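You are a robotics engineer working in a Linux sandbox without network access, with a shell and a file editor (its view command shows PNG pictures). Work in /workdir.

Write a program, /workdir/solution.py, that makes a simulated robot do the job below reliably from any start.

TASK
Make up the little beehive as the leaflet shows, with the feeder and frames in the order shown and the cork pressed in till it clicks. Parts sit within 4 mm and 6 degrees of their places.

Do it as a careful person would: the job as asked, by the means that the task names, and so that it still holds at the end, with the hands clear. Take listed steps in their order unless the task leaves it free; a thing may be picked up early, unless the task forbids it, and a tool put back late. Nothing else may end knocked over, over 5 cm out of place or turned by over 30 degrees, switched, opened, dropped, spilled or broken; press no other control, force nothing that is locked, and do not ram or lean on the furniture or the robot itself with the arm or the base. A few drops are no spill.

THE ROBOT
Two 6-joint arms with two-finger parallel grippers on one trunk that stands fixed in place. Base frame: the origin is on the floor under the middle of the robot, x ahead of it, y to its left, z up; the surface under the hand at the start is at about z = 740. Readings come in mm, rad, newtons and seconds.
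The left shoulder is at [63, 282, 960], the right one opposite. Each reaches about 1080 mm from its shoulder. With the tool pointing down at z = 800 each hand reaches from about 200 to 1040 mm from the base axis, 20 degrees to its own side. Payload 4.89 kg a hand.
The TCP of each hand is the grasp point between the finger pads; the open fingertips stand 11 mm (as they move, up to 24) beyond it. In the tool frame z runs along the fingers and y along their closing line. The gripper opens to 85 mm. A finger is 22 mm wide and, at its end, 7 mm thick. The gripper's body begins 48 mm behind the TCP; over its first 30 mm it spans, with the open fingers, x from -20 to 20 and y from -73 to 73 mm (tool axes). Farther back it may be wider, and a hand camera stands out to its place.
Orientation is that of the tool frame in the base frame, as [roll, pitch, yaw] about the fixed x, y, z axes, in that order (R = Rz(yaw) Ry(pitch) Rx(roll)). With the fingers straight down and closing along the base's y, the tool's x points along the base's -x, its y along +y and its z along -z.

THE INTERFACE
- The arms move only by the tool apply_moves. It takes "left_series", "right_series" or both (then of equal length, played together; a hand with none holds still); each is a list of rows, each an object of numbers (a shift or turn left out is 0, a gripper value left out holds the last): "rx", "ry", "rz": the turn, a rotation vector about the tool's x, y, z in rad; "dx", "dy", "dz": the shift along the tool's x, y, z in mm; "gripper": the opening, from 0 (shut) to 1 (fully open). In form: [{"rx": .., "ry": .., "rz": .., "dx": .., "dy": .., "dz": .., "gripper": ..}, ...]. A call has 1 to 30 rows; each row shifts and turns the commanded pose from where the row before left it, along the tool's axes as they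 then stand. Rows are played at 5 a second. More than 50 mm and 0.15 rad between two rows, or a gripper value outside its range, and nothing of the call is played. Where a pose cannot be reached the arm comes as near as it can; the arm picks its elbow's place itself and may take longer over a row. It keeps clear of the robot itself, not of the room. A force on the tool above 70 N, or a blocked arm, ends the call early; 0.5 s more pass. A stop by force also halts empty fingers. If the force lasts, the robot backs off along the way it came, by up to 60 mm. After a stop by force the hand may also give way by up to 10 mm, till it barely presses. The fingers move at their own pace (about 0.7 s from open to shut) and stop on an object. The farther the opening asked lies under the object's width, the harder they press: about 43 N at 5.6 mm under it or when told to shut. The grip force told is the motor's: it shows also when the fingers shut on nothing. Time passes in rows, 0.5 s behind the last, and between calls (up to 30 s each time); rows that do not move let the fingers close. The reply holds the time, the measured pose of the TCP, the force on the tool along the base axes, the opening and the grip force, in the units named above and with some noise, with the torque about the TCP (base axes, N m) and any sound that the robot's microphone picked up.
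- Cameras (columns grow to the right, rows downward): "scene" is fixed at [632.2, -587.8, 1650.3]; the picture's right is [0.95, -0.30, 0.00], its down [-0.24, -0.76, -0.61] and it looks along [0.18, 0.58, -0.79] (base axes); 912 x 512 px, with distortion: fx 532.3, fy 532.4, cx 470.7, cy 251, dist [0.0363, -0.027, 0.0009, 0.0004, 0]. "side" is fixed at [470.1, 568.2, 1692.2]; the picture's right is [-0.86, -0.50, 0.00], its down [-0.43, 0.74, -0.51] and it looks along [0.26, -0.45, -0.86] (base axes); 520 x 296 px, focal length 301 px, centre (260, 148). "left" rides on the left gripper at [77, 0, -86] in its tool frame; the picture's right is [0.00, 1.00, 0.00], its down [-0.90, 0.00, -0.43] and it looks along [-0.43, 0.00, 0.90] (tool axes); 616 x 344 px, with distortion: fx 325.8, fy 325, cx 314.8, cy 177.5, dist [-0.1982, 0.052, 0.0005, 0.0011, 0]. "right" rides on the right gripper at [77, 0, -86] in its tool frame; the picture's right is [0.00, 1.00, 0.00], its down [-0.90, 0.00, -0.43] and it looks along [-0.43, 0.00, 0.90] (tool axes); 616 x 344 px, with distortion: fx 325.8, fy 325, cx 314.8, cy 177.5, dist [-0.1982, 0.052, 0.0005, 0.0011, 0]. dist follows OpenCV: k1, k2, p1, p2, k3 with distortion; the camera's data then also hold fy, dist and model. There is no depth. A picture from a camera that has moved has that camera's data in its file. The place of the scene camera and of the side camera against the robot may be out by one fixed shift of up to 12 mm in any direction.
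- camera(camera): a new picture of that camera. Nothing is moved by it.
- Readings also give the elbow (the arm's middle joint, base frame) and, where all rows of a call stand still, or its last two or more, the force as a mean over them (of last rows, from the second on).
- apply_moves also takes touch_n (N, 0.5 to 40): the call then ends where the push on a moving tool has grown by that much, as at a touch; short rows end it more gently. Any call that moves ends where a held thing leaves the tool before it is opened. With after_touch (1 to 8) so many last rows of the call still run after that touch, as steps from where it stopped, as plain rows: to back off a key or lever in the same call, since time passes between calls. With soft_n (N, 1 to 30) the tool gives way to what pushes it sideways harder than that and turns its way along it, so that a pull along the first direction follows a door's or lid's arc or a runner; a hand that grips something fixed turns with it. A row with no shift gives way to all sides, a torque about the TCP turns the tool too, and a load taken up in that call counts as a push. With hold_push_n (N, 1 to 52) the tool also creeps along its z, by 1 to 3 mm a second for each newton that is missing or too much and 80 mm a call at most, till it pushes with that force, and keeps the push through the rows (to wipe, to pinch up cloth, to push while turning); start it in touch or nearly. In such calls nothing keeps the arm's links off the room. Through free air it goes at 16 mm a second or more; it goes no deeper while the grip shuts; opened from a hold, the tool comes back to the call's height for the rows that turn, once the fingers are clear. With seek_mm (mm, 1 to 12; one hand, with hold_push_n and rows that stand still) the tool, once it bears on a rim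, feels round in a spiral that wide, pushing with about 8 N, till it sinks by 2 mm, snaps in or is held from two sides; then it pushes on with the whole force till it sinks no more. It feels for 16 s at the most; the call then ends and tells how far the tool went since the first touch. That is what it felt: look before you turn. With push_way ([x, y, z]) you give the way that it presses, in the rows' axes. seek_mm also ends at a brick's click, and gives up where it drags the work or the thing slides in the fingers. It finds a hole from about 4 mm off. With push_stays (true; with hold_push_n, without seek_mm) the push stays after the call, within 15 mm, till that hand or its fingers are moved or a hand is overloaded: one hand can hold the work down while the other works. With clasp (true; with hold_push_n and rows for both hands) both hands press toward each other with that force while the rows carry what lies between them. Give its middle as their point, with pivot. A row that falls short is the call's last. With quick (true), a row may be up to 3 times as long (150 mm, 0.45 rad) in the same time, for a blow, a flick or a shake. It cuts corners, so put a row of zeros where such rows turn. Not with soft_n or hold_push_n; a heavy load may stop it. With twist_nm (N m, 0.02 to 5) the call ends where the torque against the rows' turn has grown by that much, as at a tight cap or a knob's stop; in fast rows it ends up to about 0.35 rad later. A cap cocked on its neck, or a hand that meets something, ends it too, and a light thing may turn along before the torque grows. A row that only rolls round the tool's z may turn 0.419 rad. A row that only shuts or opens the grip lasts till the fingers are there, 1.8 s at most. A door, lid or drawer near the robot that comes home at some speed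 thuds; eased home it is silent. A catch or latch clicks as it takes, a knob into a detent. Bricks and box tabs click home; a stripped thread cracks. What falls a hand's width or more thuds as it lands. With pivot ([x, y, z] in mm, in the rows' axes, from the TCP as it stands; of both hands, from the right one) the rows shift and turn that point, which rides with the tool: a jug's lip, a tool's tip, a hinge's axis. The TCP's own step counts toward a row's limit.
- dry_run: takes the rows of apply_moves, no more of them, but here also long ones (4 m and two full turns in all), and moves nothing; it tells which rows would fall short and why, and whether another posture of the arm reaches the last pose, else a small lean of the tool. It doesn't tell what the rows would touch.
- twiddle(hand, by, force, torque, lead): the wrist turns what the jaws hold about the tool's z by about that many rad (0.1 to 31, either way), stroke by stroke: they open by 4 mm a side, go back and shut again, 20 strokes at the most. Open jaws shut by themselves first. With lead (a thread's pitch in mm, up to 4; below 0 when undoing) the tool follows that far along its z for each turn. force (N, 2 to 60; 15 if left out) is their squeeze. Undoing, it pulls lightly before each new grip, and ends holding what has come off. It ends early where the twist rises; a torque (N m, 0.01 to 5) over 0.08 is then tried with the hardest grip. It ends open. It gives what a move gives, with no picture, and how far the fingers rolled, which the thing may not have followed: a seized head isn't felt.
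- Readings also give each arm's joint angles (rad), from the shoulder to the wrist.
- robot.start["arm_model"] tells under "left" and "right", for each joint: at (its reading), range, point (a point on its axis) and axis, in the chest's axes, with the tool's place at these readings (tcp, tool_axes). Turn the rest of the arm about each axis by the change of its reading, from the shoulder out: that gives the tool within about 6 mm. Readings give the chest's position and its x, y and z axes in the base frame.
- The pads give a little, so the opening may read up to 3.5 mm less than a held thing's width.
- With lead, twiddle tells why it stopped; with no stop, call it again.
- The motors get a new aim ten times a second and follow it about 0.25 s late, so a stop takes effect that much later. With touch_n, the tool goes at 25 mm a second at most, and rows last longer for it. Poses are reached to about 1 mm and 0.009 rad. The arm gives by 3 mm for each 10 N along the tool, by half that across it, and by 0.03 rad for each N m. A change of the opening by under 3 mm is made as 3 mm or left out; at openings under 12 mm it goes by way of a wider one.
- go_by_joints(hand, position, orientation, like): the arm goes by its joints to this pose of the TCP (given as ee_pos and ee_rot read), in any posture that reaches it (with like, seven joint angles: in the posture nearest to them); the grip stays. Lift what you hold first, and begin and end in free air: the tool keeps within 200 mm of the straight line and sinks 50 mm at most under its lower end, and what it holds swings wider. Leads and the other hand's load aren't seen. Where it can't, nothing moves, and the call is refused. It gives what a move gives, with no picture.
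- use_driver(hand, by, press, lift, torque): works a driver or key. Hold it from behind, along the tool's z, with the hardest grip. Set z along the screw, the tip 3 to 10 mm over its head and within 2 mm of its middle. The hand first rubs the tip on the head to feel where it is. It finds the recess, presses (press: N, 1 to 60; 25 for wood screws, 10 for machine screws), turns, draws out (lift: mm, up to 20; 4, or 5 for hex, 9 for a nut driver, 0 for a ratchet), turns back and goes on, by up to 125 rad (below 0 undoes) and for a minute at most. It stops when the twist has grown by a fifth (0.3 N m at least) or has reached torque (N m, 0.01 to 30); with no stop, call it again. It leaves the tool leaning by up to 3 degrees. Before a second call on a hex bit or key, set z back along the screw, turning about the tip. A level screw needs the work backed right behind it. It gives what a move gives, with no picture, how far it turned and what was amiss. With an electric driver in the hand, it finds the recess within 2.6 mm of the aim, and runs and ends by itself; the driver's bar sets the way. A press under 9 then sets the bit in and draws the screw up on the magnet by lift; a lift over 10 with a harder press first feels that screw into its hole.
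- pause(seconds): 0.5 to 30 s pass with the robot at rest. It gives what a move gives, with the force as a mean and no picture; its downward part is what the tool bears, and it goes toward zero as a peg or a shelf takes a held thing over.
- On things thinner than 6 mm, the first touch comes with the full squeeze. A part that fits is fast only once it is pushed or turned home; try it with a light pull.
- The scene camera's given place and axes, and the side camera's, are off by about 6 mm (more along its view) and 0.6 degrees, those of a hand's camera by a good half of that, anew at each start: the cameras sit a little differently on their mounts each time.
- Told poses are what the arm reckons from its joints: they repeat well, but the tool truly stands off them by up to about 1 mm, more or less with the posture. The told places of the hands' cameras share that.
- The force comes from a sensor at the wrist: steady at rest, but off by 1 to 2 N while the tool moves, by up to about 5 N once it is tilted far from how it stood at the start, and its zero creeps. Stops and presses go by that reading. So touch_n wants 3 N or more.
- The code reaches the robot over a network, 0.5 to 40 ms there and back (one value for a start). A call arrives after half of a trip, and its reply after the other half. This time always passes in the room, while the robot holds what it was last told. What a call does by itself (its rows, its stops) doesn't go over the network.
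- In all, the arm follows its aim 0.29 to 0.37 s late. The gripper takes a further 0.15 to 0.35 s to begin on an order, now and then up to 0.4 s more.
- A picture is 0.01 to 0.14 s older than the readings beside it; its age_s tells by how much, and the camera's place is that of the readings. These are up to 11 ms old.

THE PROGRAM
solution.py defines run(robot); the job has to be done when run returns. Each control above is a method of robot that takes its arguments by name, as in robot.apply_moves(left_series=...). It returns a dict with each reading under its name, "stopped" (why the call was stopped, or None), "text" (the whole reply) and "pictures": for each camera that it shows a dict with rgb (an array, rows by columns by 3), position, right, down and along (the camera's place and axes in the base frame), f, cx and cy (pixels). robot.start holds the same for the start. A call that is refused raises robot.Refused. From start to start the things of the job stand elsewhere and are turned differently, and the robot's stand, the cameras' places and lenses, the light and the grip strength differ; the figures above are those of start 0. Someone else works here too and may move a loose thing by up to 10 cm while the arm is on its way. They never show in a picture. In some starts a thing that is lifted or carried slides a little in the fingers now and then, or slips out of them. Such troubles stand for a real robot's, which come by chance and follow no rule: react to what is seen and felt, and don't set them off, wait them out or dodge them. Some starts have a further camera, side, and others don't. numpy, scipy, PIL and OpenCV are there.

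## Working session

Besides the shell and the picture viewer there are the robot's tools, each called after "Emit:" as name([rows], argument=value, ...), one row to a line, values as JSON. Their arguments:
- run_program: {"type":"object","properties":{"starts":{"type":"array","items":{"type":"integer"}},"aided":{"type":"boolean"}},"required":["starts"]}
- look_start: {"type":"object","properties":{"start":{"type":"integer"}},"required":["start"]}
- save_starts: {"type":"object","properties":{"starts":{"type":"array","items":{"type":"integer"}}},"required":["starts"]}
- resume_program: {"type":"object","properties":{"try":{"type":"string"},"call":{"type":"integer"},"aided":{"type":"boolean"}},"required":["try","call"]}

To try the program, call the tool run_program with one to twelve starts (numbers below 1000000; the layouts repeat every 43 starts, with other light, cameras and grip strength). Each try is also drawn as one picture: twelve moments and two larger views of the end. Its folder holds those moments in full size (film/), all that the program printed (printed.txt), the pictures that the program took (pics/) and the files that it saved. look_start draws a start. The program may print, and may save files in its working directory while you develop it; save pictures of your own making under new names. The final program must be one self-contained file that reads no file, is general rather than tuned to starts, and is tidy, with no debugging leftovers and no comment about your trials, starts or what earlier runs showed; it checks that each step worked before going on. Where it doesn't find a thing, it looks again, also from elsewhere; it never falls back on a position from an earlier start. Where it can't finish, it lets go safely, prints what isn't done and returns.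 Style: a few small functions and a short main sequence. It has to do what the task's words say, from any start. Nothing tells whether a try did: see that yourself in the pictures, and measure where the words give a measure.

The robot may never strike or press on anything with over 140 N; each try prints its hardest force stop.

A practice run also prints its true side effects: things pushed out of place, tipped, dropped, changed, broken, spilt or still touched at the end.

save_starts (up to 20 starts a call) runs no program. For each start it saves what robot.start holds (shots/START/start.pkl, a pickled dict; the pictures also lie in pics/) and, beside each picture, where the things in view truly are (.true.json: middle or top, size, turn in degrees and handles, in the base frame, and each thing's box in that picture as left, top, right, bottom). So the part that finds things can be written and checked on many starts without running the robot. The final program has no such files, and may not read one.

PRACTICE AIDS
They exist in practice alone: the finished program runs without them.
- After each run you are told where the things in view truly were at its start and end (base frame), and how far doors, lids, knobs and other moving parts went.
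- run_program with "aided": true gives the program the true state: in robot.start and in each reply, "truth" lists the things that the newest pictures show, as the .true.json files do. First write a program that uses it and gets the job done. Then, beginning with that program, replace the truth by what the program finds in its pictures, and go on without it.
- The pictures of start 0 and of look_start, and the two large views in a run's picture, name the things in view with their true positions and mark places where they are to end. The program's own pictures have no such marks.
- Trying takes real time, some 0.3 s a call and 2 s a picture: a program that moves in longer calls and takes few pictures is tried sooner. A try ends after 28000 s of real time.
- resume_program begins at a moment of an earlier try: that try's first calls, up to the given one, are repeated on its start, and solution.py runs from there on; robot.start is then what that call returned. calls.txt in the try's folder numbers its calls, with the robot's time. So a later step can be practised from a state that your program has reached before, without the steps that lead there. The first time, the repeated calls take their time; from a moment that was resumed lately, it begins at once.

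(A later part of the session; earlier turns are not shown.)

Emit:
run_program(starts=[0,2,5,9,12,19,26,27,36,38,41,60], aided=true)

```text
start 0: the program ran to its end; ended at 49 s after 31 calls; force stops 0; side effects: none; picture: runs/009_start0/film.png
truly, at the start (base frame, mm): hive floor middle [837.0, 53.0, 766.0], turned -103.0 degrees; entrance bar middle [1053.0, 175.0, 748.0], turned -93.0 degrees; hive body middle [722.0, 379.0, 797.0], turned -84.0 degrees; frame feeder middle [925.0, 311.0, 801.0], turned -90.0 degrees; honey frame middle [925.0, 399.0, 800.0], turned -90.0 degrees; brood frame middle [925.0, 443.0, 800.0], turned -90.0 degrees; brood frame middle [925.0, 267.0, 800.0], turned -90.0 degrees; honey frame middle [925.0, 355.0, 800.0], turned -90.0 degrees; crown board middle [725.0, -249.0, 751.0], turned -83.0 degrees; hive roof middle [952.0, -259.0, 782.0], turned -96.0 degrees; cork stopper middle [1034.0, -70.0, 753.0], turned -113.0 degrees; frame holder middle [925.0, 355.0, 793.0], turned -90.0 degrees
truly, at the end (base frame, mm): hive floor middle [837.0, 53.0, 766.0], turned -103.0 degrees; entrance bar middle [1053.0, 175.0, 748.0], turned -93.0 degrees; hive body middle [722.0, 379.0, 797.0], turned -84.0 degrees; frame feeder middle [925.0, 311.0, 801.0], turned -90.0 degrees; honey frame middle [925.0, 399.0, 800.0], turned -90.0 degrees; brood frame middle [925.0, 443.0, 800.0], turned -90.0 degrees; brood frame middle [925.0, 267.0, 800.0], turned -90.0 degrees; honey frame middle [925.0, 355.0, 800.0], turned -90.0 degrees; crown board middle [725.0, -249.0, 751.0], turned -83.0 degrees; hive roof middle [952.0, -259.0, 782.0], turned -96.0 degrees; cork stopper middle [1034.0, -70.0, 753.0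], turned -113.0 degrees
left [ 570.  380. 1161.] 192
left [ 819.  360. 1144.] 86
left [ 737.   78. 1134.] 112
left [ 596.   42. 1161.] 92
left -90 1 [844.  68. 971.] 25
left 0 1 [822.  60. 971.] 71
left 90 1 [830.  38. 971.] 27
ERR left [-2.   0.2 -3.4 -0.   0.   0. ] None
right [ 570. -380. 1161.] 192
right [ 819. -360. 1144.] 86
right [ 737.  -78. 1134.] 112
right [ 596.  -42. 1161.] 92
right -90 0.6 [785.  42. 964.] 92
right 0 1 [823.  44. 971.] 23
right 90 0.6 [803.  12. 964.] 91
ERR right [ 0.    0.8  -3.1   0.    0.01  0.  ] None

start 2: the program ran to its end; ended at 48 s after 31 calls; force stops 0; side effects: none; picture: runs/009_start2/film.png
truly, at the start (base frame, mm): hive floor middle [647.0, -87.0, 766.0], turned -177.0 degrees; entrance bar middle [801.0, -69.0, 748.0], turned -89.0 degrees; hive body middle [597.0, 274.0, 797.0], turned 95.0 degrees; frame feeder middle [878.0, 29.0, 794.0], turned -170.0 degrees; honey frame middle [797.0, 268.0, 800.0], turned -93.0 degrees; brood frame middle [799.0, 312.0, 800.0], turned -93.0 degrees; brood frame middle [790.0, 136.0, 800.0], turned -93.0 degrees; honey frame middle [795.0, 224.0, 800.0], turned -93.0 degrees; crown board middle [586.0, -368.0, 751.0], turned -93.0 degrees; hive roof middle [799.0, -357.0, 782.0], turned -86.0 degrees; cork stopper middle [856.0, -121.0, 753.0], turned 160.0 degrees; frame holder middle [795.0, 224.0, 793.0], turned -93.0 degrees
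truly, at the end (base frame, mm): hive floor middle [647.0, -87.0, 766.0], turned -177.0 degrees; entrance bar middle [801.0, -69.0, 748.0], turned -89.0 degrees; hive body middle [597.0, 274.0, 797.0], turned 95.0 degrees; frame feeder middle [878.0, 29.0, 794.0], turned -170.0 degrees; honey frame middle [797.0, 268.0, 800.0], turned -93.0 degrees; brood frame middle [799.0, 312.0, 800.0], turned -93.0 degrees; brood frame middle [790.0, 136.0, 800.0], turned -93.0 degrees; honey frame middle [795.0, 224.0, 800.0], turned -93.0 degrees; crown board middle [586.0, -368.0, 751.0], turned -93.0 degrees; hive roof middle [799.0, -357.0, 782.0], turned -86.0 degrees; cork stopper middle [856.0, -121.0, 753.0], turned 160.0 degrees
left [ 570.  380. 1161.] 192
left [ 819.  360. 1144.] 86
left [ 737.   78. 1134.] 112
left [ 596.   42. 1161.] 92
left -90 1 [658. -74. 971.] 105
left 0 1 [634. -76. 971.] 151
left 90 1 [ 636. -100.  971.] 106
ERR left [ 2.   -0.8   2.4   0.01 -0.01 -0.  ] None
right [ 570. -380. 1161.] 192
right [ 819. -360. 1144.] 86
right [ 737.  -78. 1134.] 112
right [ 596.  -42. 1161.] 92
right -90 1 [639. -72. 971.] 201
right 0 1 [632. -95. 971.] 245
right 90 1 [ 655. -102.  971.] 199

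start 5: the program ran to its end; ended at 50 s after 31 calls; force stops 0; side effects: none; picture: runs/009_start5/film.png
truly, at the start (base frame, mm): hive floor middle [695.0, -19.0, 766.0], turned -93.0 degrees; entrance bar middle [865.0, -2.0, 748.0], turned -84.0 degrees; hive body middle [640.0, 347.0, 797.0], turned -71.0 degrees; frame feeder middle [928.0, -18.0, 751.0], turned 2.0 degrees; honey frame middle [864.0, 325.0, 800.0], turned -90.0 degrees; brood frame middle [864.0, 369.0, 800.0], turned -90.0 degrees; brood frame middle [864.0, 193.0, 800.0], turned -90.0 degrees; honey frame middle [864.0, 281.0, 800.0], turned -90.0 degrees; crown board middle [610.0, -365.0, 751.0], turned -93.0 degrees; hive roof middle [836.0, -356.0, 782.0], turned -90.0 degrees; cork stopper middle [900.0, -156.0, 753.0], turned -103.0 degrees; frame holder middle [864.0, 281.0, 793.0], turned -90.0 degrees
truly, at the end (base frame, mm): hive floor middle [695.0, -19.0, 766.0], turned -93.0 degrees; entrance bar middle [865.0, -2.0, 748.0], turned -84.0 degrees; hive body middle [640.0, 347.0, 797.0], turned -71.0 degrees; frame feeder middle [928.0, -18.0, 751.0], turned 2.0 degrees; honey frame middle [864.0, 325.0, 800.0], turned -90.0 degrees; brood frame middle [864.0, 369.0, 800.0], turned -90.0 degrees; brood frame middle [864.0, 193.0, 800.0], turned -90.0 degrees; honey frame middle [864.0, 281.0, 800.0], turned -90.0 degrees; crown board middle [610.0, -365.0, 751.0], turned -93.0 degrees; hive roof middle [836.0, -356.0, 782.0], turned -90.0 degrees; cork stopper middle [900.0, -156.0, 753.0], turned -103.0 degrees
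left [ 570.  380. 1161.] 192
left [ 819.  360. 1144.] 86
left [ 737.   78. 1134.] 112
left [ 596.   42. 1161.] 92
left -90 1 [705.  -5. 971.] 109
left 0 1 [681.  -9. 971.] 154
left 90 1 [685. -33. 971.] 110
right [ 570. -380. 1161.] 192
right [ 819. -360. 1144.] 86
right [ 737.  -78. 1134.] 112
right [ 596.  -42. 1161.] 92
right -90 1 [686.  -5. 971.] 130
right 0 1 [681. -28. 971.] 174
right 90 1 [704. -33. 971.] 128

start 9: the program ran to its end; ended at 49 s after 31 calls; force stops 0; side effects: none; picture: runs/009_start9/film.png
truly, at the start (base frame, mm): hive floor middle [634.0, 51.0, 766.0], turned -95.0 degrees; entrance bar middle [789.0, 79.0, 748.0], turned -92.0 degrees; hive body middle [590.0, 374.0, 797.0], turned -90.0 degrees; frame feeder middle [859.0, -4.0, 751.0], turned 169.0 degrees; honey frame middle [795.0, 426.0, 800.0], turned -98.0 degrees; brood frame middle [802.0, 470.0, 800.0], turned -98.0 degrees; brood frame middle [777.0, 296.0, 800.0], turned -98.0 degrees; honey frame middle [789.0, 383.0, 800.0], turned -98.0 degrees; crown board middle [580.0, -230.0, 751.0], turned -90.0 degrees; hive roof middle [788.0, -263.0, 782.0], turned -93.0 degrees; cork stopper middle [858.0, 174.0, 753.0], turned -23.0 degrees; frame holder middle [789.0, 383.0, 793.0], turned -98.0 degrees
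truly, at the end (base frame, mm): hive floor middle [634.0, 51.0, 766.0], turned -95.0 degrees; entrance bar middle [789.0, 79.0, 748.0], turned -92.0 degrees; hive body middle [590.0, 374.0, 797.0], turned -90.0 degrees; frame feeder middle [859.0, -4.0, 751.0], turned 169.0 degrees; honey frame middle [795.0, 426.0, 800.0], turned -98.0 degrees; brood frame middle [802.0, 470.0, 800.0], turned -98.0 degrees; brood frame middle [777.0, 296.0, 800.0], turned -98.0 degrees; honey frame middle [789.0, 383.0, 800.0], turned -98.0 degrees; crown board middle [580.0, -230.0, 751.0], turned -90.0 degrees; hive roof middle [788.0, -263.0, 782.0], turned -93.0 degrees; cork stopper middle [858.0, 174.0, 753.0], turned -23.0 degrees
left [ 570.  380. 1161.] 192
left [ 819.  360. 1144.] 86
left [ 737.   78. 1134.] 112
left [ 596.   42. 1161.] 92
left -90 1 [643.  65. 971.] 193
left 0 1 [620.  60. 971.] 238
left 90 1 [625.  37. 971.] 194
right [ 570. -380. 1161.] 192
right [ 819. -360. 1144.] 86
right [ 737.  -78. 1134.] 112
right [ 596.  -42. 1161.] 92
right -90 1 [623.  64. 971.] 138
right 0 1 [621.  40. 971.] 182
right 90 1 [645.  38. 971.] 136

start 12: the program ran to its end; ended at 50 s after 31 calls; force stops 0; side effects: none; picture: runs/009_start12/film.png
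truly, at the start (base frame, mm): hive floor middle [723.0, -23.0, 766.0], turned 162.0 degrees; entrance bar middle [972.0, 10.0, 748.0], turned 94.0 degrees; hive body middle [675.0, 262.0, 797.0], turned -86.0 degrees; frame feeder middle [912.0, 237.0, 801.0], turned -82.0 degrees; honey frame middle [900.0, 324.0, 800.0], turned -82.0 degrees; brood frame middle [894.0, 367.0, 800.0], turned -82.0 degrees; brood frame middle [918.0, 193.0, 800.0], turned -82.0 degrees; honey frame middle [906.0, 280.0, 800.0], turned -82.0 degrees; crown board middle [646.0, -404.0, 751.0], turned -87.0 degrees; hive roof middle [886.0, -294.0, 782.0], turned -1.0 degrees; cork stopper middle [912.0, -79.0, 753.0], turned 87.0 degrees; frame holder middle [906.0, 280.0, 793.0], turned -82.0 degrees
truly, at the end (base frame, mm): hive floor middle [723.0, -23.0, 766.0], turned 162.0 degrees; entrance bar middle [972.0, 10.0, 748.0], turned 94.0 degrees; hive body middle [675.0, 262.0, 797.0], turned -86.0 degrees; frame feeder middle [912.0, 237.0, 801.0], turned -82.0 degrees; honey frame middle [900.0, 324.0, 800.0], turned -82.0 degrees; brood frame middle [894.0, 367.0, 800.0], turned -82.0 degrees; brood frame middle [918.0, 193.0, 800.0], turned -82.0 degrees; honey frame middle [906.0, 280.0, 800.0], turned -82.0 degrees; crown board middle [646.0, -404.0, 751.0], turned -87.0 degrees; hive roof middle [886.0, -294.0, 782.0], turned -1.0 degrees; cork stopper middle [912.0, -79.0, 753.0], turned 87.0 degrees
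left [ 570.  380. 1161.] 192
left [ 819.  360. 1144.] 86
left [ 737.   78. 1134.] 112
left [ 596.   42. 1161.] 92
left -90 1 [732.  -9. 971.] 84
left 0 1 [709. -14. 971.] 130
left 90 1 [714. -37. 971.] 86
right [ 570. -380. 1161.] 192
right [ 819. -360. 1144.] 86
right [ 737.  -78. 1134.] 112
right [ 596.  -42. 1161.] 92
right -90 1 [714.  -9. 971.] 109
right 0 1 [709. -32. 971.] 153
right 90 1 [732. -37. 971.] 108

start 19: the program ran to its end; ended at 50 s after 31 calls; force stops 0; side effects: none; picture: runs/009_start19/film.png
truly, at the start (base frame, mm): hive floor middle [728.0, -10.0, 766.0], turned -95.0 degrees; entrance bar middle [901.0, -13.0, 748.0], turned -81.0 degrees; hive body middle [664.0, 272.0, 797.0], turned -92.0 degrees; frame feeder middle [876.0, 310.0, 801.0], turned -94.0 degrees; honey frame middle [882.0, 397.0, 800.0], turned -94.0 degrees; brood frame middle [886.0, 441.0, 800.0], turned -94.0 degrees; brood frame middle [872.0, 266.0, 800.0], turned -94.0 degrees; honey frame middle [879.0, 353.0, 800.0], turned -94.0 degrees; crown board middle [667.0, -377.0, 751.0], turned -73.0 degrees; hive roof middle [911.0, -318.0, 782.0], turned 90.0 degrees; cork stopper middle [673.0, -203.0, 753.0], turned 54.0 degrees
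truly, at the end (base frame, mm): hive floor middle [728.0, -10.0, 766.0], turned -95.0 degrees; entrance bar middle [901.0, -13.0, 748.0], turned -81.0 degrees; hive body middle [664.0, 272.0, 797.0], turned -92.0 degrees; frame feeder middle [876.0, 310.0, 801.0], turned -94.0 degrees; honey frame middle [882.0, 397.0, 800.0], turned -94.0 degrees; brood frame middle [886.0, 441.0, 800.0], turned -94.0 degrees; brood frame middle [872.0, 266.0, 800.0], turned -94.0 degrees; honey frame middle [879.0, 353.0, 800.0], turned -94.0 degrees; crown board middle [667.0, -377.0, 751.0], turned -73.0 degrees; hive roof middle [911.0, -318.0, 782.0], turned 90.0 degrees; cork stopper middle [673.0, -203.0, 753.0], turned 54.0 degrees
left [ 570.  380. 1161.] 192
left [ 819.  360. 1144.] 86
left [ 737.   78. 1134.] 112
left [ 596.   42. 1161.] 92
left -90 1 [737.   4. 971.] 87
left 0 1 [714.  -1. 971.] 133
left 90 1 [719. -24. 971.] 89
right [ 570. -380. 1161.] 192
right [ 819. -360. 1144.] 86
right [ 737.  -78. 1134.] 112
right [ 596.  -42. 1161.] 92
right -90 1 [719.   4. 971.] 99
right 0 1 [714. -19. 971.] 143
right 90 1 [737. -24. 971.] 97

start 26: the program ran to its end; ended at 48 s after 31 calls; force stops 0; side effects: none; picture: runs/009_start26/film.png
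truly, at the start (base frame, mm): hive floor middle [663.0, -4.0, 766.0], turned -93.0 degrees; entrance bar middle [844.0, 34.0, 748.0], turned -71.0 degrees; hive body middle [553.0, 332.0, 797.0], turned -91.0 degrees; frame feeder middle [754.0, 466.0, 794.0], turned -139.0 degrees; honey frame middle [775.0, 327.0, 800.0], turned -89.0 degrees; brood frame middle [774.0, 371.0, 800.0], turned -89.0 degrees; brood frame middle [778.0, 195.0, 800.0], turned -89.0 degrees; honey frame middle [776.0, 283.0, 800.0], turned -89.0 degrees; crown board middle [589.0, -297.0, 751.0], turned -93.0 degrees; hive roof middle [804.0, -335.0, 782.0], turned -95.0 degrees; cork stopper middle [822.0, -99.0, 753.0], turned -92.0 degrees; frame holder middle [776.0, 283.0, 793.0], turned -89.0 degrees
truly, at the end (base frame, mm): hive floor middle [663.0, -4.0, 766.0], turned -93.0 degrees; entrance bar middle [844.0, 34.0, 748.0], turned -71.0 degrees; hive body middle [553.0, 332.0, 797.0], turned -91.0 degrees; frame feeder middle [754.0, 466.0, 794.0], turned -139.0 degrees; honey frame middle [775.0, 327.0, 800.0], turned -89.0 degrees; brood frame middle [774.0, 371.0, 800.0], turned -89.0 degrees; brood frame middle [778.0, 195.0, 800.0], turned -89.0 degrees; honey frame middle [776.0, 283.0, 800.0], turned -89.0 degrees; crown board middle [589.0, -297.0, 751.0], turned -93.0 degrees; hive roof middle [804.0, -335.0, 782.0], turned -95.0 degrees; cork stopper middle [822.0, -99.0, 753.0], turned -92.0 degrees
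left [ 570.  380. 1161.] 192
left [ 819.  360. 1144.] 86
left [ 737.   78. 1134.] 112
left [ 596.   42. 1161.] 92
left -90 1 [673.  10. 971.] 141
left 0 1 [649.   6. 971.] 187
left 90 1 [653. -18. 971.] 143
right [ 570. -380. 1161.] 192
right [ 819. -360. 1144.] 86
right [ 737.  -78. 1134.] 112
right [ 596.  -42. 1161.] 92
right -90 1 [653.  10. 971.] 147
right 0 1 [649. -14. 971.] 191
right 90 1 [673. -18. 971.] 146

start 27: the program ran to its end; ended at 51 s after 31 calls; force stops 0; side effects: none; picture: runs/009_start27/film.png
truly, at the start (base frame, mm): hive floor middle [753.0, -80.0, 766.0], turned 91.0 degrees; entrance bar middle [935.0, -30.0, 748.0], turned -66.0 degrees; hive body middle [715.0, 221.0, 797.0], turned -94.0 degrees; frame feeder middle [1045.0, 26.0, 787.0], turned 0.0 degrees; honey frame middle [917.0, 286.0, 800.0], turned -90.0 degrees; brood frame middle [917.0, 330.0, 800.0], turned -90.0 degrees; brood frame middle [918.0, 154.0, 800.0], turned -90.0 degrees; honey frame middle [918.0, 242.0, 800.0], turned -90.0 degrees; crown board middle [734.0, -446.0, 751.0], turned 91.0 degrees; hive roof middle [950.0, -421.0, 782.0], turned -88.0 degrees; cork stopper middle [893.0, -173.0, 753.0], turned -1.0 degrees
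truly, at the end (base frame, mm): hive floor middle [753.0, -80.0, 766.0], turned 91.0 degrees; entrance bar middle [935.0, -30.0, 748.0], turned -66.0 degrees; hive body middle [715.0, 221.0, 797.0], turned -94.0 degrees; frame feeder middle [1045.0, 26.0, 787.0], turned 0.0 degrees; honey frame middle [917.0, 286.0, 800.0], turned -90.0 degrees; brood frame middle [917.0, 330.0, 800.0], turned -90.0 degrees; brood frame middle [918.0, 154.0, 800.0], turned -90.0 degrees; honey frame middle [918.0, 242.0, 800.0], turned -90.0 degrees; crown board middle [734.0, -446.0, 751.0], turned 91.0 degrees; hive roof middle [950.0, -421.0, 782.0], turned -88.0 degrees; cork stopper middle [893.0, -173.0, 753.0], turned -1.0 degrees
left [ 570.  380. 1161.] 192
left [ 819.  360. 1144.] 86
left [ 737.   78. 1134.] 112
left [ 596.   42. 1161.] 92
left -90 1 [763. -66. 971.] 30
left 0 1 [739. -70. 971.] 76
left 90 1 [743. -94. 971.] 31
right [ 570. -380. 1161.] 192
right [ 819. -360. 1144.] 86
right [ 737.  -78. 1134.] 112
right [ 596.  -42. 1161.] 92
right -90 1 [746. -65. 971.] 110
right 0 1 [738. -87. 971.] 154
right 90 1 [760. -95. 971.] 109

start 36: the program ran to its end; ended at 50 s after 31 calls; force stops 0; side effects: none; picture: runs/009_start36/film.png
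truly, at the start (base frame, mm): hive floor middle [582.0, -82.0, 766.0], turned -92.0 degrees; entrance bar middle [800.0, -97.0, 748.0], turned -120.0 degrees; hive body middle [580.0, 194.0, 797.0], turned -94.0 degrees; frame feeder middle [822.0, 45.0, 751.0], turned 86.0 degrees; honey frame middle [786.0, 273.0, 800.0], turned -95.0 degrees; brood frame middle [790.0, 317.0, 800.0], turned -95.0 degrees; brood frame middle [774.0, 142.0, 800.0], turned -95.0 degrees; honey frame middle [782.0, 229.0, 800.0], turned -95.0 degrees; crown board middle [577.0, -417.0, 751.0], turned 88.0 degrees; hive roof middle [809.0, -346.0, 782.0], turned 90.0 degrees; cork stopper middle [640.0, -257.0, 753.0], turned 177.0 degrees; frame holder middle [782.0, 229.0, 793.0], turned -95.0 degrees
truly, at the end (base frame, mm): hive floor middle [582.0, -82.0, 766.0], turned -92.0 degrees; entrance bar middle [800.0, -97.0, 748.0], turned -120.0 degrees; hive body middle [580.0, 194.0, 797.0], turned -94.0 degrees; frame feeder middle [822.0, 45.0, 751.0], turned 86.0 degrees; honey frame middle [786.0, 273.0, 800.0], turned -95.0 degrees; brood frame middle [790.0, 317.0, 800.0], turned -95.0 degrees; brood frame middle [774.0, 142.0, 800.0], turned -95.0 degrees; honey frame middle [782.0, 229.0, 800.0], turned -95.0 degrees; crown board middle [577.0, -417.0, 751.0], turned 88.0 degrees; hive roof middle [809.0, -346.0, 782.0], turned 90.0 degrees; cork stopper middle [640.0, -257.0, 753.0], turned 177.0 degrees
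left [ 570.  380. 1161.] 192
left [ 819.  360. 1144.] 86
left [ 737.   78. 1134.] 112
left [ 596.   42. 1161.] 92
left -90 1 [594. -70. 971.] 154
left 0 1 [570. -70. 971.] 199
left 90 1 [570. -94. 971.] 155
right [ 570. -380. 1161.] 192
right [ 819. -360. 1144.] 86
right [ 737.  -78. 1134.] 112
right [ 596.  -42. 1161.] 92
right -90 1 [573. -68. 971.] 250
right 0 1 [568. -91. 971.] 294
right 90 1 [591. -96. 971.] 248

start 38: the program ran to its end; ended at 50 s after 31 calls; force stops 0; side effects: none; picture: runs/009_start38/film.png
truly, at the start (base frame, mm): hive floor middle [637.0, 42.0, 766.0], turned 165.0 degrees; entrance bar middle [811.0, 101.0, 748.0], turned -93.0 degrees; hive body middle [574.0, 372.0, 797.0], turned -94.0 degrees; frame feeder middle [881.0, 146.0, 759.0], turned -150.0 degrees; honey frame middle [797.0, 406.0, 800.0], turned -93.0 degrees; brood frame middle [799.0, 450.0, 800.0], turned -93.0 degrees; brood frame middle [790.0, 275.0, 800.0], turned -93.0 degrees; honey frame middle [795.0, 363.0, 800.0], turned -93.0 degrees; crown board middle [569.0, -268.0, 751.0], turned -100.0 degrees; hive roof middle [802.0, -252.0, 782.0], turned -95.0 degrees; cork stopper middle [896.0, 61.0, 753.0], turned 42.0 degrees
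truly, at the end (base frame, mm): hive floor middle [637.0, 42.0, 766.0], turned 165.0 degrees; entrance bar middle [811.0, 101.0, 748.0], turned -93.0 degrees; hive body middle [574.0, 372.0, 797.0], turned -94.0 degrees; frame feeder middle [881.0, 146.0, 759.0], turned -150.0 degrees; honey frame middle [797.0, 406.0, 800.0], turned -93.0 degrees; brood frame middle [799.0, 450.0, 800.0], turned -93.0 degrees; brood frame middle [790.0, 275.0, 800.0], turned -93.0 degrees; honey frame middle [795.0, 363.0, 800.0], turned -93.0 degrees; crown board middle [569.0, -268.0, 751.0], turned -100.0 degrees; hive roof middle [802.0, -252.0, 782.0], turned -95.0 degrees; cork stopper middle [896.0, 61.0, 753.0], turned 42.0 degrees
left [ 570.  380. 1161.] 192
left [ 819.  360. 1144.] 86
left [ 737.   78. 1134.] 112
left [ 596.   42. 1161.] 92
left -90 1 [646.  56. 971.] 186
left 0 1 [623.  51. 971.] 232
left 90 1 [628.  28. 971.] 187
right [ 570. -380. 1161.] 192
right [ 819. -360. 1144.] 86
right [ 737.  -78. 1134.] 112
right [ 596.  -42. 1161.] 92
right -90 1 [626.  55. 971.] 141
right 0 1 [624.  31. 971.] 185
right 90 1 [648.  29. 971.] 139

start 41: the program ran to its end; ended at 49 s after 31 calls; force stops 0; side effects: none; picture: runs/009_start41/film.png
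truly, at the start (base frame, mm): hive floor middle [768.0, -25.0, 766.0], turned -88.0 degrees; entrance bar middle [601.0, -27.0, 748.0], turned 75.0 degrees; hive body middle [677.0, 248.0, 797.0], turned -88.0 degrees; frame feeder middle [1000.0, 189.0, 787.0], turned 4.0 degrees; honey frame middle [864.0, 315.0, 800.0], turned -90.0 degrees; brood frame middle [864.0, 359.0, 800.0], turned -90.0 degrees; brood frame middle [865.0, 183.0, 800.0], turned -90.0 degrees; honey frame middle [865.0, 271.0, 800.0], turned -90.0 degrees; crown board middle [669.0, -368.0, 751.0], turned -93.0 degrees; hive roof middle [910.0, -376.0, 782.0], turned -86.0 degrees; cork stopper middle [971.0, -41.0, 753.0], turned -117.0 degrees
truly, at the end (base frame, mm): hive floor middle [768.0, -25.0, 766.0], turned -88.0 degrees; entrance bar middle [601.0, -27.0, 748.0], turned 75.0 degrees; hive body middle [677.0, 248.0, 797.0], turned -88.0 degrees; frame feeder middle [1000.0, 189.0, 787.0], turned 4.0 degrees; honey frame middle [864.0, 315.0, 800.0], turned -90.0 degrees; brood frame middle [864.0, 359.0, 800.0], turned -90.0 degrees; brood frame middle [865.0, 183.0, 800.0], turned -90.0 degrees; honey frame middle [865.0, 271.0, 800.0], turned -90.0 degrees; crown board middle [669.0, -368.0, 751.0], turned -93.0 degrees; hive roof middle [910.0, -376.0, 782.0], turned -86.0 degrees; cork stopper middle [971.0, -41.0, 753.0], turned -117.0 degrees
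left [ 570.  380. 1161.] 192
left [ 819.  360. 1144.] 86
left [ 737.   78. 1134.] 112
left [ 596.   42. 1161.] 92
left -90 1 [777. -11. 971.] 48
left 0 1 [754. -16. 971.] 93
left 90 1 [759. -39. 971.] 49
right [ 570. -380. 1161.] 192
right [ 819. -360. 1144.] 86
right [ 737.  -78. 1134.] 112
right [ 596.  -42. 1161.] 92
right -90 1 [760. -10. 971.] 73
right 0 1 [753. -33. 971.] 117
right 90 1 [776. -40. 971.] 72

start 60: the program ran to its end; ended at 49 s after 31 calls; force stops 0; side effects: none; picture: runs/009_start60/film.png
truly, at the start (base frame, mm): hive floor middle [699.0, -59.0, 766.0], turned -5.0 degrees; entrance bar middle [985.0, -5.0, 748.0], turned 115.0 degrees; hive body middle [674.0, 200.0, 797.0], turned -99.0 degrees; frame feeder middle [938.0, 40.0, 787.0], turned -155.0 degrees; honey frame middle [884.0, 306.0, 800.0], turned -89.0 degrees; brood frame middle [883.0, 350.0, 800.0], turned -89.0 degrees; brood frame middle [885.0, 174.0, 800.0], turned -89.0 degrees; honey frame middle [884.0, 262.0, 800.0], turned -89.0 degrees; crown board middle [652.0, -333.0, 751.0], turned -94.0 degrees; hive roof middle [890.0, -380.0, 782.0], turned 104.0 degrees; cork stopper middle [870.0, -122.0, 753.0], turned 15.0 degrees
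truly, at the end (base frame, mm): hive floor middle [699.0, -59.0, 766.0], turned -5.0 degrees; entrance bar middle [985.0, -5.0, 748.0], turned 115.0 degrees; hive body middle [674.0, 200.0, 797.0], turned -99.0 degrees; frame feeder middle [938.0, 40.0, 787.0], turned -155.0 degrees; honey frame middle [884.0, 306.0, 800.0], turned -89.0 degrees; brood frame middle [883.0, 350.0, 800.0], turned -89.0 degrees; brood frame middle [885.0, 174.0, 800.0], turned -89.0 degrees; honey frame middle [884.0, 262.0, 800.0], turned -89.0 degrees; crown board middle [652.0, -333.0, 751.0], turned -94.0 degrees; hive roof middle [890.0, -380.0, 782.0], turned 104.0 degrees; cork stopper middle [870.0, -122.0, 753.0], turned 15.0 degrees
left [ 570.  380. 1161.] 192
left [ 819.  360. 1144.] 86
left [ 737.   78. 1134.] 112
left [ 596.   42. 1161.] 92
left -90 1 [709. -45. 971.] 83
left 0 1 [685. -49. 971.] 129
left 90 1 [689. -73. 971.] 85
right [ 570. -380. 1161.] 192
right [ 819. -360. 1144.] 86
right [ 737.  -78. 1134.] 112
right [ 596.  -42. 1161.] 92
right -90 1 [691. -44. 971.] 146
right 0 1 [684. -67. 971.] 190
right 90 1 [707. -74. 971.] 144
```

```bash
cd /workdir && ls && cat src/a_geo.py
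```

```text
base0.py
base1.py
cal006.pkl
calib0.py
collect_tail.py
fit0.pkl
fit0.py
geo.py
kin0.py
lib0.py
models0.py
mont.py
ov0.py
ov1.py
ov2.py
pics
runs
shots
show.py
solution.py
src
start0
truth.py
"""Builds the little beehive of the leaflet, part by part, guided by the two hand cameras.

Every part is a small solid model. It is found by matching that model's edges and colours in
the pictures, taken by a grasp that is checked for reach and room, looked at in the hand, set
down by touch and then checked in its place. Lengths are in mm, angles in degrees, and poses
are 4 x 4 matrices in the base frame.
"""
from functools import lru_cache
from itertools import product

import cv2
import numpy as np
from numpy.linalg import inv, norm
from scipy.spatial import ConvexHull
from scipy.spatial.transform import Rotation

TABLE = 740.0
UP = np.array([0.0, 0.0, 1.0])


# ---------------------------------------------------------------- poses and solids

def pose(p=(0, 0, 0), rx=0, ry=0, rz=0):
    T = np.eye(4)
    T[:3, :3] = Rotation.from_euler("xyz", [rx, ry, rz], degrees=True).as_matrix()
    T[:3, 3] = p
    return T


def twist(x):
    """The pose of a shift and a rotation vector (rad)."""
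    T = np.eye(4)
    T[:3, :3] = cv2.Rodrigues(np.array(x[3:], float))[0]
    T[:3, 3] = x[:3]
    return T


def untwist(T):
    return np.r_[T[:3, 3], Rotation.from_matrix(T[:3, :3]).as_rotvec()]


def apply(T, points):
    return np.asarray(points, float) @ T[:3, :3].T + T[:3, 3]


def shifted(T, step):
    return twist(np.r_[step, 0, 0, 0]) @ T


def unit(v):
    return v / (norm(v, axis=-1, keepdims=True) + 1e-12)


def angle(a, b):
    return np.degrees(np.arccos(np.clip(a @ b, -1, 1)))


def heading(v):
    return np.degrees(np.arctan2(v[1], v[0]))


def swing(a, b):
    """The least turn that takes the direction a to b."""
    return twist(np.r_[0, 0, 0, unit(np.cross(a, b)) * np.radians(angle(a, b))])


def span(s):
    return (-s, s) if np.isscalar(s) else s


def box(x, y, z):
    return np.array(list(product(span(x), span(y), span(z))), float)


def disc(radius, z, sides=24):
    turns = np.linspace(0, 2 * np.pi, sides, endpoint=False)
    return np.array([(radius * np.cos(a), radius * np.sin(a), h) for a in turns for h in z])


def along_x(x, outline):
    return np.array([(end, y, z) for end in span(x) for y, z in outline], float)


def along_y(y, outline):
    return along_x(y, outline)[:, [1, 0, 2]]


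def mirror(axis, *solids):
    return [*solids, *(s * np.where(np.arange(3) == axis, -1, 1) for s in solids)]


def hull_edges(corners, hull):
    """Points along a convex solid's edges, each with its direction and its two face normals."""
    for i, neighbours in enumerate(hull.neighbors):
        for j in neighbours[neighbours > i]:
            n, m = hull.equations[[i, j], :3]
            if n @ m < 0.999:
                a, b = corners[np.intersect1d(hull.simplices[i], hull.simplices[j])]
                count = int(norm(b - a) / 4) + 1
                for t in (np.arange(count) + 0.5) / count:
                    yield a + (b - a) * t, unit(b - a), n, m


def hull_skin(corners, hull):
    """Points spread over a convex solid's faces, each with its normal."""
    for (a, b, c), plane in zip(corners[hull.simplices], hull.equations):
        for k in range(int(norm(np.cross(b - a, c - a)) / 130) + 1):
            s, t = (0.33 + 0.7549 * k) % 1, (0.33 + 0.5698 * k) % 1
            s, t = (s, t) if s + t < 1 else (1 - s, 1 - t)
            yield a + s * (b - a) + t * (c - a), plane[:3]


class Shape:
    """A union of convex solids, given as lists of corner arrays under their colours."""

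    def __init__(self, **solids):
        self.solids = solids
        planes, edges, skin, colours = [], [], [], []
        for colour, group in solids.items():
            for corners in group:
                hull = ConvexHull(corners)
                planes.append(np.unique(hull.equations.round(4), axis=0))
                edges += hull_edges(corners, hull)
                skin += hull_skin(corners, hull)
                colours += [colour] * (len(skin) - len(colours))
        self.first = np.cumsum([0] + [len(p) for p in planes[:-1]])
        self.planes = np.vstack(planes)
        edges, skin = np.array(edges), np.array(skin)
        p, _, n, m = edges.transpose(1, 0, 2)
        outer = np.ones(len(edges), bool)
        for a, b in ((n, m), (m, n)):
            past = unit(b - a * np.sum(a * b, 1, keepdims=True))
            outer &= (self.distance(p + 0.4 * a) > 0.2) & (self.distance(p + 0.4 * past - 0.1 * a) > 0)
        bare = self.distance(skin[:, 0] + 0.4 * skin[:, 1]) > 0.2
        self.edges, self.skin, self.colours = edges[outer], skin[bare], np.array(colours)[bare]
        self.points = np.vstack([self.edges[:, 0], self.skin[::3, 0]])
        self.corners = np.vstack([c for group in solids.values() for c in group])
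        self.low, self.high = self.corners.min(0), self.corners.max(0)
        self.middle = (self.low + self.high) / 2
        self.radius = norm(self.corners - self.middle, axis=1).max()

    def distance(self, points):
        """How far at least each point lies outside the shape; negative inside."""
        heights = self.planes[:, :3] @ points.T + self.planes[:, 3:]
        return np.maximum.reduceat(heights, self.first).min(0)

    def hides(self, eye, points):
        """Which of the points the shape hides from the eye."""
        rates = self.planes[:, :3] @ (points - eye).T
        hits = -(self.planes[:, :3] @ eye + self.planes[:, 3])[:, None] / np.where(rates == 0, 1e-9, rates)
        enter = np.maximum.reduceat(np.where(rates < 0, hits, 0), self.first)
        leave = np.minimum.reduceat(np.where(rates >= 0, hits, 9), self.first)
        mm = 1 / norm(points - eye, axis=1)
        return ((enter < leave - 0.3 * mm) & (enter < 1 - mm)).any(0)

    def seen_edges(self, eye):
        p, _, n, m = self.edges.transpose(1, 0, 2)
        a, b = np.sum(n * (eye - p), 1) > 0, np.sum(m * (eye - p), 1) > 0
        edges = self.edges[(a != b) | (a & b & (np.sum(n * m, 1) < 0.8))]
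        return edges[~self.hides(eye, edges[:, 0])]

    def seen_skin(self, eye, least):
        """The skin points that face the eye by a cosine of at least so much, and their colours."""
        facing = np.flatnonzero(np.sum(self.skin[:, 1] * unit(eye - self.skin[:, 0]), 1) > least)
        facing = facing[::len(facing) // 300 + 1]
        seen = facing[~self.hides(eye, self.skin[facing, 0])]
        return self.skin[seen, 0], self.colours[seen]
```

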